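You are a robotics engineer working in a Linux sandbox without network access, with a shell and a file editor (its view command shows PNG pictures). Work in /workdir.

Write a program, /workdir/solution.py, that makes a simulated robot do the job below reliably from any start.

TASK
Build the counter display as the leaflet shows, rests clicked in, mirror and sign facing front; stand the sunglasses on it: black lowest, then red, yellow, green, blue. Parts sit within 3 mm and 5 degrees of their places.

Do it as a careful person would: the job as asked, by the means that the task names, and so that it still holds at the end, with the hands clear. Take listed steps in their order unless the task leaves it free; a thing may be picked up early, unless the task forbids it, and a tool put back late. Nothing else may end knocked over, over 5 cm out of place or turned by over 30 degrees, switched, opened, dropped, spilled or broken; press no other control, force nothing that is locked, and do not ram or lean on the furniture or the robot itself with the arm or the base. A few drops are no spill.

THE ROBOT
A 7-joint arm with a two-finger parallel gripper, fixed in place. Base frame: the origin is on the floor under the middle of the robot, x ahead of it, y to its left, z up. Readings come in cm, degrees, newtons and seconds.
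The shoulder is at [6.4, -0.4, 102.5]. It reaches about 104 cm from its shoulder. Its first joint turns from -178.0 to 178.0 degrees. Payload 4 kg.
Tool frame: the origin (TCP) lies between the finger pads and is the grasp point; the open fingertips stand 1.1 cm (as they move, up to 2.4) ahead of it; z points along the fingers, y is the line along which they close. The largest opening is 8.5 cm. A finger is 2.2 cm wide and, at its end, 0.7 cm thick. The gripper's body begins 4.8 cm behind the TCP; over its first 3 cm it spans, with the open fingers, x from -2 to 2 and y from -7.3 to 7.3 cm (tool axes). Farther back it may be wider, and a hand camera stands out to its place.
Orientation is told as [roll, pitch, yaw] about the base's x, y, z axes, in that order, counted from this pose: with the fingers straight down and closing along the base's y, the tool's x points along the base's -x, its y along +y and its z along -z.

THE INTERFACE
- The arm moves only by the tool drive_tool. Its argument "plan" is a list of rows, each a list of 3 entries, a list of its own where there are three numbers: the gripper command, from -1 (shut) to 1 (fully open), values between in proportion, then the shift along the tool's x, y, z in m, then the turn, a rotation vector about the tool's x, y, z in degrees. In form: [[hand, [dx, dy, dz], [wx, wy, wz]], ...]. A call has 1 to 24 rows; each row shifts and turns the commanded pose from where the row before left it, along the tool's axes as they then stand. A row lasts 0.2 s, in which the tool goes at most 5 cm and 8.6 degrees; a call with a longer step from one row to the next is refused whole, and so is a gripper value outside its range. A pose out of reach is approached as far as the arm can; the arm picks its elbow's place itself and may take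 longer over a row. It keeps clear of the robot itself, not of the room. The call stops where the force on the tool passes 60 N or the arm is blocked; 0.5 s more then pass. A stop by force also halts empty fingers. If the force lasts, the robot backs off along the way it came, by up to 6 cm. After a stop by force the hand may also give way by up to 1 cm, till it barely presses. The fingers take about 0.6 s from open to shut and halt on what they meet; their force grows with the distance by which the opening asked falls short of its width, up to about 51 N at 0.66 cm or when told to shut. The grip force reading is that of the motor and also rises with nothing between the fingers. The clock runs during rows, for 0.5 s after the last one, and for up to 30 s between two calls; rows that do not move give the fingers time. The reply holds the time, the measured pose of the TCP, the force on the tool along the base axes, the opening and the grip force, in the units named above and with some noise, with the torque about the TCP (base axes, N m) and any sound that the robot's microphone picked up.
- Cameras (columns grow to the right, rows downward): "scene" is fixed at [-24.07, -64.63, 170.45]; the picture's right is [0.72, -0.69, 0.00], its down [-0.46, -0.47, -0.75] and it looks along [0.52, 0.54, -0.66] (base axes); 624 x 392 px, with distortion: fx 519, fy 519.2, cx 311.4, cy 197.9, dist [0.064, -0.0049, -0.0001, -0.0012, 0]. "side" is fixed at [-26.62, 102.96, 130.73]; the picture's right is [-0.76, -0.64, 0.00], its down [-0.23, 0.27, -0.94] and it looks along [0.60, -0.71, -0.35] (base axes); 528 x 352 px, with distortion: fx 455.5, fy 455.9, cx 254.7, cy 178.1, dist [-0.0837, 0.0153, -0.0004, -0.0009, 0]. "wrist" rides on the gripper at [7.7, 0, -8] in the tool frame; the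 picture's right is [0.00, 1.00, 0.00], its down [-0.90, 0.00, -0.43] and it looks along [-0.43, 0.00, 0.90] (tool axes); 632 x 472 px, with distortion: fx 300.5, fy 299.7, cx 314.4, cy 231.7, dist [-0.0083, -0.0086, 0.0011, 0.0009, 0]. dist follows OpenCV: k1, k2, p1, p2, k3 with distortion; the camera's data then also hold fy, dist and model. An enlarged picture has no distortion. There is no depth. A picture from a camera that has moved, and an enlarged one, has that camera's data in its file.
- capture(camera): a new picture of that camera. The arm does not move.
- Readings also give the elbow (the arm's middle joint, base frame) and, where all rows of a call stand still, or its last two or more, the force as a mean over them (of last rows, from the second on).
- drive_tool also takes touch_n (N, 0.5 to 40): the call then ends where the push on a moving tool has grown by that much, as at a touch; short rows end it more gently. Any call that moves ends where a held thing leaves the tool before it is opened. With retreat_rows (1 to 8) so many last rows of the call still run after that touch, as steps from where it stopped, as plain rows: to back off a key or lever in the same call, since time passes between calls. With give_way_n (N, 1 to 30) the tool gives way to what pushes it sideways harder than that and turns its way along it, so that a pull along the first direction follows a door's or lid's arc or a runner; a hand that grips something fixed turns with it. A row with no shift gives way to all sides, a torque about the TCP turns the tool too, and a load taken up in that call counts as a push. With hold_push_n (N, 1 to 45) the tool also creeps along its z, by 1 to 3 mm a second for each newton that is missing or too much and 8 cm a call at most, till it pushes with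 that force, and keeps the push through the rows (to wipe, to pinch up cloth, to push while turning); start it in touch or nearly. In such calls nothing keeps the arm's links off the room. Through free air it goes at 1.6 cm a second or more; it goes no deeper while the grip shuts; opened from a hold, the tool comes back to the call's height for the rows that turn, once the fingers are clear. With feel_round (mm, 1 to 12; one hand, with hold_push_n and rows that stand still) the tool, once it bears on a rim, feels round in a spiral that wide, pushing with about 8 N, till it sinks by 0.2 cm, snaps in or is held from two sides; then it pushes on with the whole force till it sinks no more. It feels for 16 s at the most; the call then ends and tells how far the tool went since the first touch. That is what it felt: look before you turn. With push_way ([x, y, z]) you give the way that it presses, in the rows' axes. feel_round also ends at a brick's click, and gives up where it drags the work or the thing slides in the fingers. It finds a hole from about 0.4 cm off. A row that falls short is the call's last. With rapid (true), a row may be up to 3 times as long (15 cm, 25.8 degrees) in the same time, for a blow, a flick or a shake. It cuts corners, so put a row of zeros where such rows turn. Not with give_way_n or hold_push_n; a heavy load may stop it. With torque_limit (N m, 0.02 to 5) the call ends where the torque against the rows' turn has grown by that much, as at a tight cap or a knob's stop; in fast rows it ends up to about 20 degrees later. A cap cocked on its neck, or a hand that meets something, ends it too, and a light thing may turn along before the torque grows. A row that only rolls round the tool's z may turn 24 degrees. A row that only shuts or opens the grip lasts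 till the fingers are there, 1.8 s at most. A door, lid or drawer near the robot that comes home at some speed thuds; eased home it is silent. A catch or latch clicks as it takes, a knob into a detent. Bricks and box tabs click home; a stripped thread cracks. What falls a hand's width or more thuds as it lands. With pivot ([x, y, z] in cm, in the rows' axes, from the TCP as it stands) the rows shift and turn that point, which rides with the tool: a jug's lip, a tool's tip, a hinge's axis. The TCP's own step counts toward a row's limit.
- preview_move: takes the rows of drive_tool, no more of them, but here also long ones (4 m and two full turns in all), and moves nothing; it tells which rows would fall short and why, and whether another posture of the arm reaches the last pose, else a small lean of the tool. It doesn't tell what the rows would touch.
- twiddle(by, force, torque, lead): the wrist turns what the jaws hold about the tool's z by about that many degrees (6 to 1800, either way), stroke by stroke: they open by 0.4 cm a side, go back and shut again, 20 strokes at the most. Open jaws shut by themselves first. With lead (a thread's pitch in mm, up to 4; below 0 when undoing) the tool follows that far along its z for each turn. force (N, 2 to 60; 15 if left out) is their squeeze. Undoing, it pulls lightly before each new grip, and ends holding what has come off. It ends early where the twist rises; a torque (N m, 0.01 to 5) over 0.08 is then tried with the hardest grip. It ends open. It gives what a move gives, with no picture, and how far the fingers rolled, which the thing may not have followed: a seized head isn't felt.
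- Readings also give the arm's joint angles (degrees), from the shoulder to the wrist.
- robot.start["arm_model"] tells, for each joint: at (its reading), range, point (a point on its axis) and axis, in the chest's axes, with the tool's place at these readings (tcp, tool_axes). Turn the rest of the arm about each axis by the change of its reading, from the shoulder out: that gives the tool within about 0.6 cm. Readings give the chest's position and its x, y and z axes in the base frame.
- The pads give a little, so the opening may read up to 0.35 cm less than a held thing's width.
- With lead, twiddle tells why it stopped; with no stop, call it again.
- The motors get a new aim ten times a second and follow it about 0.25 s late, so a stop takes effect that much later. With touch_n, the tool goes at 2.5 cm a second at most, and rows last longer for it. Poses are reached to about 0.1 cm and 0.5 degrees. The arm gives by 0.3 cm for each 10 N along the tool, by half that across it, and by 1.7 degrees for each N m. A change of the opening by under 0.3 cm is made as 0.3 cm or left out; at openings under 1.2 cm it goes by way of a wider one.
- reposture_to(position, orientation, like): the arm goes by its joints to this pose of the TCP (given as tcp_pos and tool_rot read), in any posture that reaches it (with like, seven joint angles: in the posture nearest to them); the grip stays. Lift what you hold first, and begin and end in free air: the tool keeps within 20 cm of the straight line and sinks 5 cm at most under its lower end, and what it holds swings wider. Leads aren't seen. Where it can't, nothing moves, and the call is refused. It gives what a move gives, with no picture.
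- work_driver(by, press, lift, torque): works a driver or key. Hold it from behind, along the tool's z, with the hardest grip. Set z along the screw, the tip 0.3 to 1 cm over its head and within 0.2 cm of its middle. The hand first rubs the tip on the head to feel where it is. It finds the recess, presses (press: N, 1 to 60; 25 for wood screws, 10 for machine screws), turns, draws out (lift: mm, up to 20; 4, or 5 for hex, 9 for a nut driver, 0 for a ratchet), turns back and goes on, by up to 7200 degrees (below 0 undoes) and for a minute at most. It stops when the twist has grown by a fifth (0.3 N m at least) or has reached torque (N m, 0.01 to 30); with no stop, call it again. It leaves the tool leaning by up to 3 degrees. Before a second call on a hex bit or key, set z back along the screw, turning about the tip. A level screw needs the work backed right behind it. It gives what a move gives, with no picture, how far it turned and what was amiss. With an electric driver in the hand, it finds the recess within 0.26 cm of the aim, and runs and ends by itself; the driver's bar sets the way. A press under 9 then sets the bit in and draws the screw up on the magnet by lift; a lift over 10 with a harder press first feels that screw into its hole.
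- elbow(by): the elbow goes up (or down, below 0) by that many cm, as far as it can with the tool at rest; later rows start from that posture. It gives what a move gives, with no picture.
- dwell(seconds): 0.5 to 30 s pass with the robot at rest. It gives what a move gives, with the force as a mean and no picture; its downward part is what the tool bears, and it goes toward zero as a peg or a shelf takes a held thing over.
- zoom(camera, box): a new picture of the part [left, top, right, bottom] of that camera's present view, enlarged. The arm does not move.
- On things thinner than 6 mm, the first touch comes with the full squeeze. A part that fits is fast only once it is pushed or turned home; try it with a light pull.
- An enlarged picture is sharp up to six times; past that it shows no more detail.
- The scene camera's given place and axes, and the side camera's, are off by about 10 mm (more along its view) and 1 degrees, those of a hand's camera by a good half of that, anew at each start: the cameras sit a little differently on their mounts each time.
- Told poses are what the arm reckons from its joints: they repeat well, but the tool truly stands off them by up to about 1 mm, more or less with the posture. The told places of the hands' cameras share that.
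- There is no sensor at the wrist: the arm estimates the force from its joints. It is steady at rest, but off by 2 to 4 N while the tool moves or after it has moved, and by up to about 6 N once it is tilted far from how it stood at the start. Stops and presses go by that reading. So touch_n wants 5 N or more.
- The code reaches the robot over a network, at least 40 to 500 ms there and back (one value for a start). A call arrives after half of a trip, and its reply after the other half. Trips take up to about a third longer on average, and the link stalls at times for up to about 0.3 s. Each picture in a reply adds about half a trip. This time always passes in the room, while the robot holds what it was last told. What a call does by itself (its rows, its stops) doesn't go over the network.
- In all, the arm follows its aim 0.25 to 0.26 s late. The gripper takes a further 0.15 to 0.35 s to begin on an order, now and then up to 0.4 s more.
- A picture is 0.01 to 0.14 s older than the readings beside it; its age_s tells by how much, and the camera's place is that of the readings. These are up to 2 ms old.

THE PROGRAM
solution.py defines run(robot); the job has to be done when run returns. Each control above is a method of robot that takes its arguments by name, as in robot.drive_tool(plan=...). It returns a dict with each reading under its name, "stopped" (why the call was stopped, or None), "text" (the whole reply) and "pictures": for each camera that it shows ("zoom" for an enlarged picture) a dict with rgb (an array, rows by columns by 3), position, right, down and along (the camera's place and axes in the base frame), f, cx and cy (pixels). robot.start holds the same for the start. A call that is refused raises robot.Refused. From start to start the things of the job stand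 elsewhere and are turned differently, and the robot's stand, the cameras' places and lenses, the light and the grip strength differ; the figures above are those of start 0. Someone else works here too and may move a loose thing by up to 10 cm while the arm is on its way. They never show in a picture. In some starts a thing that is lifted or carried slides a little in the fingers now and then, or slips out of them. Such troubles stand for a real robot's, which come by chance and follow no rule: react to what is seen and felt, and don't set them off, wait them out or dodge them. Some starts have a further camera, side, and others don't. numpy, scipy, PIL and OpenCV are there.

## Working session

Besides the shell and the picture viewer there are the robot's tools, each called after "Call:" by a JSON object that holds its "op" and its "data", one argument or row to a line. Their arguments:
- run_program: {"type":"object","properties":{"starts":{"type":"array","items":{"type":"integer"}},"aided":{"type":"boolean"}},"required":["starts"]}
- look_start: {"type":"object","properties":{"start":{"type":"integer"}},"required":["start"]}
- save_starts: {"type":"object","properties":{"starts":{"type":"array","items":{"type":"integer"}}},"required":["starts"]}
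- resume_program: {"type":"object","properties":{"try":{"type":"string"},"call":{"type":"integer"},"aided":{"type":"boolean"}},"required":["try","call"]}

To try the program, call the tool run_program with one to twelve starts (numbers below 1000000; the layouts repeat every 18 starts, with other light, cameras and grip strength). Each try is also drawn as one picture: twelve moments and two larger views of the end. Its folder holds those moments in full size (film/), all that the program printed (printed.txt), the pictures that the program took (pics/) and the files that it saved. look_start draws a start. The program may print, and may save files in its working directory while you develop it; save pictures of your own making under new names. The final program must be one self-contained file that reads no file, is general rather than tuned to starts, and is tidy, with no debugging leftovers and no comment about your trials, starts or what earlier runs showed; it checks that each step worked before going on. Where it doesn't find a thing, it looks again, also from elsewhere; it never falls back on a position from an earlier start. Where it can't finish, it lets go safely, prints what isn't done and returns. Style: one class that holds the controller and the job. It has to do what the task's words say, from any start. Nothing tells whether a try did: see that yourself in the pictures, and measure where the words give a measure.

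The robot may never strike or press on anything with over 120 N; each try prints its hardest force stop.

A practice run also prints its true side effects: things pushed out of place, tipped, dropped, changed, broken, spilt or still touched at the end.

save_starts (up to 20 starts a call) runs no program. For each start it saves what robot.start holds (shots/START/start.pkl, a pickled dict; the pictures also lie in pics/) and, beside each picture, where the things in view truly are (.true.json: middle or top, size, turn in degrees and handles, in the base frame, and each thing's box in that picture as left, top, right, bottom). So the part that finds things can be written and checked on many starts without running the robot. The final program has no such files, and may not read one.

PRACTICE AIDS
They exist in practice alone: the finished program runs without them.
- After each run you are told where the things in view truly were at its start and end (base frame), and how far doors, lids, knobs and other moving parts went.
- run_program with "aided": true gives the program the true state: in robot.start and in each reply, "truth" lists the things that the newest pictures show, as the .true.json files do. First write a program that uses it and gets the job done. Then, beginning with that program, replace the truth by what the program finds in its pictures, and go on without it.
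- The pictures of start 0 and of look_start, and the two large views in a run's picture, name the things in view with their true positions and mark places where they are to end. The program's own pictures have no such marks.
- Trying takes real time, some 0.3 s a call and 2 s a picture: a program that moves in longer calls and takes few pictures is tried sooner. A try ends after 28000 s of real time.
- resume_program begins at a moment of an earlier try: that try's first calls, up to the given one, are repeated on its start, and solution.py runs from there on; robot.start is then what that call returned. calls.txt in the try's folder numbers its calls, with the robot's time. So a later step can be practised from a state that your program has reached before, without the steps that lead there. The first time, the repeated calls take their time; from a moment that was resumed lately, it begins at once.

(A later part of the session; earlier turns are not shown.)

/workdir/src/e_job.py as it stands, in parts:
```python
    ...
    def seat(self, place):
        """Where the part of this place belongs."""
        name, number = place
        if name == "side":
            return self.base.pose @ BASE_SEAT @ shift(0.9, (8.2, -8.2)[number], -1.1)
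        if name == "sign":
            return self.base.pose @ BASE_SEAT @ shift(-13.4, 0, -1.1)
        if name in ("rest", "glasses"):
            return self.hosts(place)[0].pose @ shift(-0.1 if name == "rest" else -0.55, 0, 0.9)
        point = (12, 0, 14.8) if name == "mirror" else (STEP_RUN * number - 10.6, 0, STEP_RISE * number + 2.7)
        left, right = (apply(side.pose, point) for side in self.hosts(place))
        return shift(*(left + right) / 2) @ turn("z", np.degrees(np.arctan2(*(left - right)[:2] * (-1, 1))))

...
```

```bash
cd /workdir; cat devhook.py
```

```text
import pickle, time, traceback, warnings
warnings.simplefilter("ignore")
np.set_printoptions(precision=2,suppress=True,linewidth=170)
def S(f): return '%.2f/%.2f'%(f.support,f.weakest)
def P6(T): return '[%.2f %.2f %.2f | %.1f %.1f %.1f]'%(*T[:3,3],*Rotation.from_matrix(T[:3,:3]).as_euler('xyz',degrees=True))
LOG=open('log.txt','w'); CALLS=open('moves.txt','w')
def log(*a): print(*a,file=LOG,flush=True)
_fit=fit; LAST=[]
def fit(*a,**k):
    r=_fit(*a,**k); LAST.append(r); del LAST[:-40]; return r
_best=best_of; BEST=[0]
def best_of(F): BEST[0]=_best(F); return BEST[0]
class Spy:
    def __init__(s,robot): s.r=robot; s.truth=robot.start.get('truth') or []; s.n=0
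    def __getattr__(s,k):
        f=getattr(s.r,k)
        if k in('start','Refused'): return f
        def g(**a):
            s.n+=1; r=f(**a)
            if k!='zoom': print(s.n,k[:6],len(a.get('plan',[])),*[x for x in a if x!='plan'],'t%.1f'%r['t'],r['tcp_pos'],r['tool_rot'],'F',r['force'],'w',r['width'],(r.get('stopped') or '')[:50],file=CALLS,flush=True)
            if k=='zoom' and a['camera']=='wrist': s.truth=r.get('truth') or []
            return r
        return g
class Dev(DisplayBuilder):
    n=0; notes=[]
    def __init__(s,robot): super().__init__(Spy(robot))
    def rel(s,T): return P6(inverse(s.tray.pose)@T)
    def note(s,*a): Dev.notes.append(' '.join(map(str,a))+' t%.0f'%s.last['t'])
    def tr(s,p):
        if p.pose is None: return ''
        e=p.shape.edges.reshape(-1,3); c=apply(s.pose_of(p),(e.min(0)+e.max(0))/2)
        T=[t for t in s.robot.truth if p.name in t['name'] and (p.colour or '') in t['name']]
        if not T: return ''
        t=min(T,key=lambda t:np.linalg.norm(t['centre']-c))
        if p.name=='rest' and np.linalg.norm(t['centre']-c)>2: return ''
        return 'TRUE%s y%.0f t%d'%((t['centre']-c).round(2),t['yaw'],t['tilt'])
    def state(s): return dict(tray=s.tray.pose,base=s.base.pose,room=s.room,opening=s.opening,tool=s.tool,width=s.width,cams={c.name:(c.mount,c.wood) for c in [s.wrist,*s.cameras.values()]},
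        parts=[(p.name,p.colour,None if p.pose is None else s.pose_of(p),p.place,p is s.held) for p in s.parts],clicked=[p.clicked for p in s.parts])
    def look(s,*a,**k):
        v=super().look(*a,**k); w=v.camera is s.wrist; Dev.n+=w
        pickle.dump(dict(rgb=v.rgb,told=v.told,f=v.f,centre=v.centre,robot=v.robot,name=v.camera.name,truth=s.robot.truth,call=s.robot.n,**s.state()),open('v%03d%s.pkl'%(Dev.n,'' if w else v.camera.name),'wb'))
        if w: log('   v%d t%.0f c%d'%(Dev.n,s.last['t'],s.robot.n),'q',s.joints.round().astype(int),'w',s.width)
        return v
    def read(s,r):
        super().read(r); s.last=r
        if (r.get('stopped') and 'as was asked' not in r['stopped']) or s.fell_short or 'heard' in r.get('text',''): log('   ! t%.1f'%r['t'],r['tcp_pos'],r['force'],'w',r['width'],[l[:75] for l in r['text'].split('\n') if l.startswith(('stopp','out','heard','fel'))])
        if 'left the tool' in (r.get('stopped') or '') and getattr(s,'held',None): s.note('SLIP',s.held.name)
        if 'thud' in r.get('text',''): s.note('thud')
    def set_up_camera(s,c):
        r=super().set_up_camera(c); log('camera',c.name,r,'%.2f %d'%(LAST[-1].support,LAST[-1].count),P6(c.mount),c.wood); return r
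    def steadied(s,v,play,*a):
        p=v.pose; r=super().steadied(v,play,*a)
        if play[0]<.5: log('   far',v.camera.name,'%.2f %d'%(r.support,r.count),(inverse(p)@v.pose)[:3,3])
        return r
    def survey(s):
        r=super().survey(); log('tray',P6(s.tray.pose),'base',s.rel(s.base.pose),'mount',P6(s.wrist.mount),'wood',s.wrist.wood,r); return r
    def take_stock(s,views,*a):
        old=[p.pose for p in s.parts]; super().take_stock(views,*a); r=all(p.pose is not None for p in s.parts); log('STOCK',r,len(views),'v%d'%Dev.n)
        for p,o in zip(s.parts,old):
            if p.place is None and (o is None or p.pose is None or max(np.divide(difference(o,p.pose),(.6,5)))>1): log('  stock',p.name,p.colour or '',None if p.pose is None else s.rel(p.pose),s.tr(p))
        if not r: s.note('lost',*[p.name for p in s.parts if p.pose is None])
        return r
    def choose(s,place):
        t=time.time(); m=super().choose(place); pickle.dump(dict(call=s.robot.n,**s.state()),open('s_%.0f.pkl'%s.last['t'],'wb'))
        if m: log('MOVE t%.0f c%d'%(s.last['t'],s.robot.n),*place,'from',s.rel(m.part.pose),'grip',m.grip.width,m.grip.contact,'dir',m.grip.pose[:3,2],'cam',m.grip.pose[:3,0].round(),'tilts',m.pick_tilt,m.place_tilt,'cost %.1f'%m.cost,'' if m.place else 'stage '+s.rel(m.stage))
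        else: log('NO MOVE',place); s.note('nomove',*place)
        return m
    def refit(s,*a):
        s.rf=super().refit(*a); return s.rf
    def recognise(s,views,part,poses,*a,**k):
        s.rf=None; r=super().recognise(views,part,poses,*a,**k)
        if len(poses)==1 and (len(views)<3 or not r): log('   seen' if len(views)<3 else '  stock not',part.name,r,S(s.rf),s.rf.count,P6(inverse(poses[0])@s.rf.pose),s.tr(part))
        return r
    def pick(s,m):
        r=super().pick(m); log('   picked',r,'w',s.width,'F',s.force)
        if not r: s.note('nopick',m.part.name)
        return r
    def track_held(s,v):
        a=s.held.pose; del LAST[:]; r=super().track_held(v); log('   held',r,S(LAST[0]),S(LAST[1]),LAST[0].count,'HUNT '+S(BEST[0]) if len(LAST)>2 else '',P6(inverse(a)@s.held.pose),s.tr(s.held)); return r
    def track_group(s,V,members):
        a=members[0].pose; r=super().track_group(V,members); f=LAST[-1]
        log('   disp' if members[0] is s.base else '   TRAY',r,'%.2f %d'%(f.support,f.count),P6(inverse(a)@members[0].pose)); return r
    def search(s,V,missing):
        M=list(missing); close=M[0].hunch is not None; t=time.time(); super().search(V,missing)
        for p in M: log('  search',p.name,p.colour or '','close' if close else '','v%d'%Dev.n,'%.0fs'%(time.time()-t),None if p.pose is None else s.rel(p.pose),s.tr(p),'' if p.hunch is None else 'hunch'+s.rel(p.hunch))
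    def lower(s,m,*a):
        r,f=super().lower(m,*a); log('   lowered left %.2f'%s.height_left(m),'F',s.force-f,'lat',(s.tool-s.carry_pose(m,0))[:2,3])
        if not r: s.note('retry',m.part.name)
        return r,f
    def thread(s,m):
        r,f=super().thread(m); log('   threaded',r,'left %.2f'%s.height_left(m),'F',s.force-f,'lat',(s.tool-s.carry_pose(m,0))[:2,3])
        if not r: s.note('retry',m.part.name)
        return r,f
    def wipe(s,way,steps,e):
        n=s.robot.n; r=super().wipe(way,steps,e); log('   wipe','xy'[int(abs(way[1])>.5)],r,'calls',n,s.robot.n); return r
    def press(s,free,limit):
        z=s.tool[2,3]; r=super().press(free,limit); log('   press',r,'F',s.force-free,'dz %.2f'%(s.tool[2,3]-z))
        if not r: s.note('noclick')
        return r
    def seated(s,place,views,*a):
        r=super().seated(place,views,*a); f=BEST[0]
        log('   seated',r,S(f),f.count,P6(inverse(s.seat(place))@f.pose),s.tr(s.built[place]))
        if not r: s.note('unseated',*place,r)
        return r
DisplayBuilder=Dev; _run=run
def run(robot):
    t=time.time()
    if 'arm_model' in robot.start: pickle.dump(robot.start,open('start.pkl','wb'))
    try: _run(robot)
    except Exception: log(traceback.format_exc()); print(traceback.format_exc()[-300:])
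    print('notes'," | ".join(Dev.notes[:40]),'real %.0f'%(time.time()-t))
```

```bash
cd /workdir && sed -i 's/shift(-0.1 if name == "rest" else -0.55, 0, 0.9)/shift(-0.1 if name == "rest" else -0.49, 0, 0.9)/' src/e_job.py && grep -n '\-0.49' src/e_job.py; awk 'length>120' src/*.py; rm -rf src_053; cp -r src src_053; ./build.sh devhook.py; rm -f log.txt moves.txt; sed -n 1,296p src/d_ctl.py
```

```text
392:            return self.hosts(place)[0].pose @ shift(-0.1 if name == "rest" else -0.49, 0, 0.9)


# ---------------------------------------------------------------------------- the job


class DisplayBuilder:
    """Drives the arm, keeps track of the parts by sight, and builds the display."""

    def __init__(self, robot):
        self.robot = robot
        self.heard = ""
        self.read(robot.start)
        self.opening = self.width
        self.arm = robot.start["arm_model"]
        self.chest = shift(*robot.start["chest position"])
        self.chest[:3, :3] = np.array(robot.start["chest axes"]).T
        points = apply(self.chest, self.arm["point"])
        self.shoulder = np.r_[points[0, :2], points[1, 2]]
        self.upper_arm = np.linalg.norm(points[3] - points[1])
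        self.forearm = np.linalg.norm(points[5] - points[3])
        self.hand_length = np.linalg.norm(apply(self.chest, self.arm["tcp"]) - points[5])
        self.cameras = {name: Record(name=name, told=camera_pose(picture), mount=np.eye(4), wood=None,
                                     f=picture["f"], centre=np.array([picture["cx"], picture["cy"]]),
                                     size=np.array(picture["rgb"].shape[1::-1]))
                        for name, picture in robot.start["pictures"].items()}
        self.wrist = self.cameras.pop("wrist")
        self.wrist_seat = inverse(self.tool) @ self.wrist.told
        self.tray, self.base = Record(shape=TRAY, pose=None), Record(shape=BASE, pose=None)
        self.room = np.zeros((0, 4, 4))
        self.parts = []
        for name, number in PLACES:
            colour = GLASSES_ORDER[number] if name == "glasses" else None
            shape = Record(**vars(KINDS[name].shape))
            if colour:
                shape.tint, shape.body = TINTS[colour], TINTS[colour] + shape.body
            self.parts.append(Record(name=name, colour=colour, kind=KINDS[name], shape=shape,
                                     pose=None, last=None, hunch=None, place=None, sits=False, clicked=False,
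                                     failed=[]))
        self.held = None
        self.built = {}
        self.doubt = None
        self.random = np.random.default_rng(0)

    # ------------------------------------------------------------------------ the arm

    def read(self, reply):
        """Takes over the readings of a reply. Out of contact, the tool is where it is aimed."""
        self.tool = shift(*reply["tcp_pos"])
        self.tool[:3, :3] = Rotation.from_euler("xyz", reply["tool_rot"], degrees=True).as_matrix()
        self.aim = self.tool = self.tool @ DOWN
        self.width = reply["width"]
        self.force = np.array(reply["force"])
        self.joints = np.array(reply["joint angles"])
        self.elbow = np.array(reply["elbow"])
        self.stopped = reply.get("stopped")
        lines = reply.get("text", "").splitlines()
        self.fell_short = any(line.startswith("out of reach") for line in lines)
        self.heard += " ".join(line for line in lines if line.startswith("heard"))

    def posture(self, poses):
        """For tool poses, with the elbow up: the room left before the arm's limits (negative
        where it can't get there), the wrist's bend and the last joint's angle."""
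        poses = np.array(poses)
        way = poses[:, :3, 2]
        span = poses[:, :3, 3] - self.hand_length * way - self.shoulder
        length = np.linalg.norm(span, axis=1, keepdims=True)
        ahead = span / length
        up = (0, 0, 1) - ahead * ahead[:, 2:]
        up /= np.linalg.norm(up, axis=1, keepdims=True)
        near = (length ** 2 + self.upper_arm ** 2 - self.forearm ** 2) / (2 * length)
        elbow = near * ahead + np.sqrt(np.maximum(self.upper_arm ** 2 - near ** 2, 0)) * up
        forward = (elbow * span)[:, :2].sum(1) / np.linalg.norm(span[:, :2], axis=1)
        forearm = span - elbow
        forearm /= np.linalg.norm(forearm, axis=1, keepdims=True)
        bend = np.degrees(np.arccos(np.clip((forearm * way).sum(1), -1, 1)))
        roll = np.degrees(np.arctan2((forearm * poses[:, :3, 1]).sum(1),
                                     (forearm * poses[:, :3, 0]).sum(1)))
        room = np.min([self.upper_arm + self.forearm - 0.7 - length[:, 0], length[:, 0] - 27,
                       (112 - bend) / 2, (bend - 12) / 2, forward - 3], axis=0)
        return room, bend, roll

    def eased(self, pose):
        """The pose, leaned about the TCP just enough to be in reach."""
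        if self.posture([pose])[0][0] >= 0:
            return pose
        out = pose[:3, 3] - self.shoulder
        axis = np.cross(out, (0, 0, 1)) / np.linalg.norm(out[:2])
        angles = np.radians(sorted(np.arange(-40, 60, 0.5), key=abs))
        poses = np.tile(pose, (len(angles), 1, 1))
        poses[:, :3, :3] = Rotation.from_rotvec(angles[:, None] * axis).as_matrix() @ pose[:3, :3]
        too_flat = poses[:, 2, 2] > max(pose[2, 2], -0.5) + 1e-6
        return poses[np.argmax(np.minimum(self.posture(poses)[0], 0) - 100 * too_flat)]

    def run_rows(self, poses, **guards):
        """Leads the tool through the poses, one row each. Tells whether it went all the way."""
        grip = float(np.clip(self.opening / 4.25 - 1, -1, 1))
        poses = list(poses) + [poses[-1]]
        for first in range(0, len(poses), 24):
            batch = poses[first:first + 24]
            steps = [inverse(a) @ b for a, b in zip([self.aim] + batch, batch)]
            plan = [[grip, (step[:3, 3] / 100).tolist(), np.degrees(rotation_vector(step)).tolist()]
                    for step in steps]
            self.read(self.robot.drive_tool(plan=plan, **guards))
            if self.stopped or self.fell_short:
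                return False
            if first + 24 < len(poses):
                self.aim = batch[-1]
        return True

    def follow(self, path, pace=4.0, **guards):
        """Goes along a path of poses at this pace (cm a row), starting and ending gently."""
        path = [self.aim] + list(path)
        costs = [max(distance, angle / 1.8) for distance, angle in map(difference, path, path[1:])]
        marks = np.r_[0, np.cumsum(costs)]
        stops, done = [], 0.0
        while done < marks[-1] - 1e-6 or not stops:
            done = min(marks[-1], done + min(pace, 1.2 + done, 0.8 + (marks[-1] - done) / 2))
            stops.append(done)
        poses = []
        for stop in stops:
            index = int(np.clip(np.searchsorted(marks, stop) - 1, 0, len(costs) - 1))
            share = (stop - marks[index]) / costs[index] if costs[index] > 1e-9 else 1.0
            start, end = path[index], path[index + 1]
            pose = start @ spin(rotation_vector(inverse(start) @ end) * share)
            pose[:3, 3] = start[:3, 3] + (end[:3, 3] - start[:3, 3]) * share
            poses.append(pose)
        return self.run_rows(poses, **guards)

    def settle(self, pose):
        """Takes out what is left between the tool and a pose that it has been sent to."""
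        for _ in range(2):
            distance, angle = difference(self.tool, pose)
            if distance < 0.07 and angle < 0.3:
                break
            self.follow([pose], pace=1.0)

    def set_opening(self, opening):
        aim, self.opening = self.aim, opening
        if self.run_rows([aim]):
            self.aim = aim

    def joints_for(self, pose):
        """Joint angles that put the tool at this pose with the elbow up."""
        span = pose[:3, 3] - self.hand_length * pose[:3, 2] - self.shoulder
        _, bend, roll = self.posture([pose])
        length, a, b = np.linalg.norm(span), self.upper_arm, self.forearm
        lift = np.arccos(span[2] / length) - np.arccos((a * a + length ** 2 - b * b) / (2 * a * length))
        fold = np.pi - np.arccos((a * a + b * b - length ** 2) / (2 * a * b))
        return np.array([np.degrees(np.arctan2(span[1], span[0])), np.degrees(lift), 0,
                         np.degrees(fold), 0, bend[0], np.clip(roll[0], -170, 170)])

    def twisted(self):
        """Tells whether the wrist is bent backward or far aside, or the elbow has swung out."""
        return self.joints[5] < 0 or np.abs(self.joints[[2, 4]]).max() > 80

    def straighten(self):
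        """Lifts the hand high over the work, and there turns it upright, with the elbow up and the
        wrist unwound."""
        height = self.shoulder[2] + 14
        self.follow([self.eased(shift(0, 0, rise) @ self.aim)
                     for rise in np.linspace(0, max(height - self.tool[2, 3], 0), 12)[1:]])
        x, y = self.tool[:2, 3] - self.shoulder[:2]
        bearing = np.clip(np.degrees(np.arctan2(y, x)), -45, 45)
        for swing, radius in itertools.product((bearing, 0), (42, 52)):
            pose = shift(*self.shoulder[:2], height) @ turn("z", swing) @ shift(radius) @ turn("z", 180)
            with contextlib.suppress(self.robot.Refused):
                return self.read(self.robot.reposture_to(
                    position=pose[:3, 3].tolist(), orientation=[0, 0, float(swing % 360 - 180)],
                    like=self.joints_for(pose @ DOWN).tolist()))

    def raise_elbow(self):
        """The elbow sags to one side as the hand turns; this brings it back up."""
        sag = self.shoulder[2] + self.upper_arm * np.cos(np.radians(self.joints_for(self.tool)[1])) - self.elbow[2]
        if sag > 2.5:
            with contextlib.suppress(self.robot.Refused):
                self.read(self.robot.elbow(by=float(sag)))

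    def lift(self, height, **guards):
        return self.follow([self.eased(shift(0, 0, height) @ self.aim)], **guards)

    def unload(self, free):
        """Backs off until the tool bears no more than it did in free air."""
        for _ in range(4):
            load = self.force[2] - free[2]
            if load < 3.5:
                break
            self.lift((load - 1) / 24, pace=0.5)

    # ------------------------------------------------------------------------ the room

    def pose_of(self, thing):
        """A thing's pose is kept in the tool's frame while it is held."""
        return self.tool @ thing.pose if thing is self.held else thing.pose

    def put(self, thing, pose):
        thing.pose = inverse(self.tool) @ pose if thing is self.held else pose

    def things(self, *without):
        """All things whose place is known, but for some."""
        return [thing for thing in [self.tray, self.base] + self.parts
                if thing.pose is not None and all(thing is not other for other in without)]

    def solids(self, *without):
        return np.concatenate([self.room] + [self.pose_of(thing) @ thing.shape.solids
                                             for thing in self.things(*without)])

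    def gaps(self, poses, limit=2.0):
        """How far the hand, and what it holds, would be from everything else at these poses."""
        body = hand_boxes(max(self.width, self.opening))
        if self.held:
            body = np.concatenate([body, self.held.pose @ self.held.shape.solids])
        return clearance(np.array(poses)[:, None] @ body, self.solids(self.held), limit)

    def route(self, goal, height, back):
        """A path to the goal: up to a height, drawn back toward the robot, across, and down."""
        corners = [self.aim]
        for pose in (self.aim, goal):
            if height or back:
                corners.append(shift(-back, 0, max(height - pose[2, 3], 0)) @ pose)
        corners.append(goal)
        best = None
        for extra in (0, 1, -1):
            path = []
            for index, (start, end) in enumerate(zip(corners, corners[1:])):
                turns = extra if index == len(corners) // 2 - 1 else 0
                distance, angle = difference(start, end)
                count = int(max(distance / 1.5, (angle + 360 * abs(turns)) / 5)) + 1
                path += glide(start, end, np.arange(1, count + 1) / count, turns)
            path = [self.eased(pose) for pose in path[:-1]] + [goal]
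            roll = np.unwrap(np.r_[self.joints[6], self.posture([self.aim] + path)[2]], period=360)[1:]
            strain = np.abs(np.diff(roll)).sum() + 3 * max(abs(roll[-1]) - 165, 0)
            strain += 1000 * (np.abs(roll[1:]).max() > max(200, abs(roll[0]) + 5))
            if best is None or strain < best[0]:
                best = strain, path
            if strain < 120:
                break
        return best[1]

    def clear_route(self, goal):
        """The shortest of some routes to the goal that keeps clear of the room."""
        ends = self.gaps([self.aim, goal])
        floor = (goal if self.tray.pose is None else self.tray.pose)[2, 3]
        low = max(self.aim[2, 3], goal[2, 3])
        choices = [(0, 0)] + sorted(((max(low, floor + 10) + rise, back) for rise in (0, 4, 9, 15, 22, 30)
                                     for back in (0, 6, 14)), key=lambda choice: choice[0] + 0.7 * choice[1])
        best = None
        for height, back in choices:
            path = self.route(goal, height, back)
            points = np.array(path)[:, :3, 3]
            wanted = np.minimum(ends[0] + 0.15 * np.linalg.norm(points - self.aim[:3, 3], axis=1),
                                ends[1] + 0.15 * np.linalg.norm(points - goal[:3, 3], axis=1))
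            spare = (self.gaps(path) - np.minimum(wanted - 0.15, 1.8)).min()
            spare = min(spare, self.posture(path)[0].min() + 0.5)
            if best is None or spare > best[0]:
                best = spare, path
            if spare >= 0:
                break
        return best[1]

    def travel(self, goal):
        """Goes to the goal, from a fresh posture if the arm gets stuck. Tells whether it is there."""
        arrived = self.follow(self.clear_route(goal))
        if self.fell_short and (self.twisted() or abs(self.joints[6]) > 172):
            self.straighten()
            arrived = self.follow(self.clear_route(goal))
        if arrived and self.gaps([goal])[0] > 1:
            self.raise_elbow()
        if arrived and max(np.divide(difference(self.tool, goal), (0.3, 1.0))) > 1:
            arrived = self.follow([goal])
        return arrived

    # ------------------------------------------------------------------------ looking

    def look(self, points=None, margin=1.0, camera=None):
        """A picture, from the hand's camera if no other is named, enlarged to these points."""
        camera = camera or self.wrist
        body = self.tool @ grown(hand_boxes(self.width), 0.15)
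        if camera is self.wrist:
            place, body = self.tool @ self.wrist_seat, body[:13]
        else:
            joints = [self.shoulder - (0, 0, 30), self.shoulder, self.elbow,
                      apply(self.tool, (0, 0, -self.hand_length))]
            place = camera.told
            body = np.concatenate([body] + [beam(*ends, 5.5) for ends in zip(joints, joints[1:])])
        size = camera.size
        low, extent = np.zeros(2), size.astype(float)
        if points is not None:
            pixels, depth = project(Record(pose=place @ camera.mount, **vars(camera)), np.reshape(points, (-1, 3)))
            border = (margin * camera.f / depth)[:, None]
            first = np.clip((pixels - border).min(0), 0, size)
            last = np.clip((pixels + border).max(0), 0, size)
            extent = size * np.clip(((last - first) / size).max(), 0.18, 1)
            low = np.clip((first + last - extent) / 2, 0, size - extent)
        box = np.r_[low, low + extent].round().astype(int).tolist()
        return make_view(self.robot.zoom(camera=camera.name, box=box)["pictures"]["zoom"], camera, body)
```

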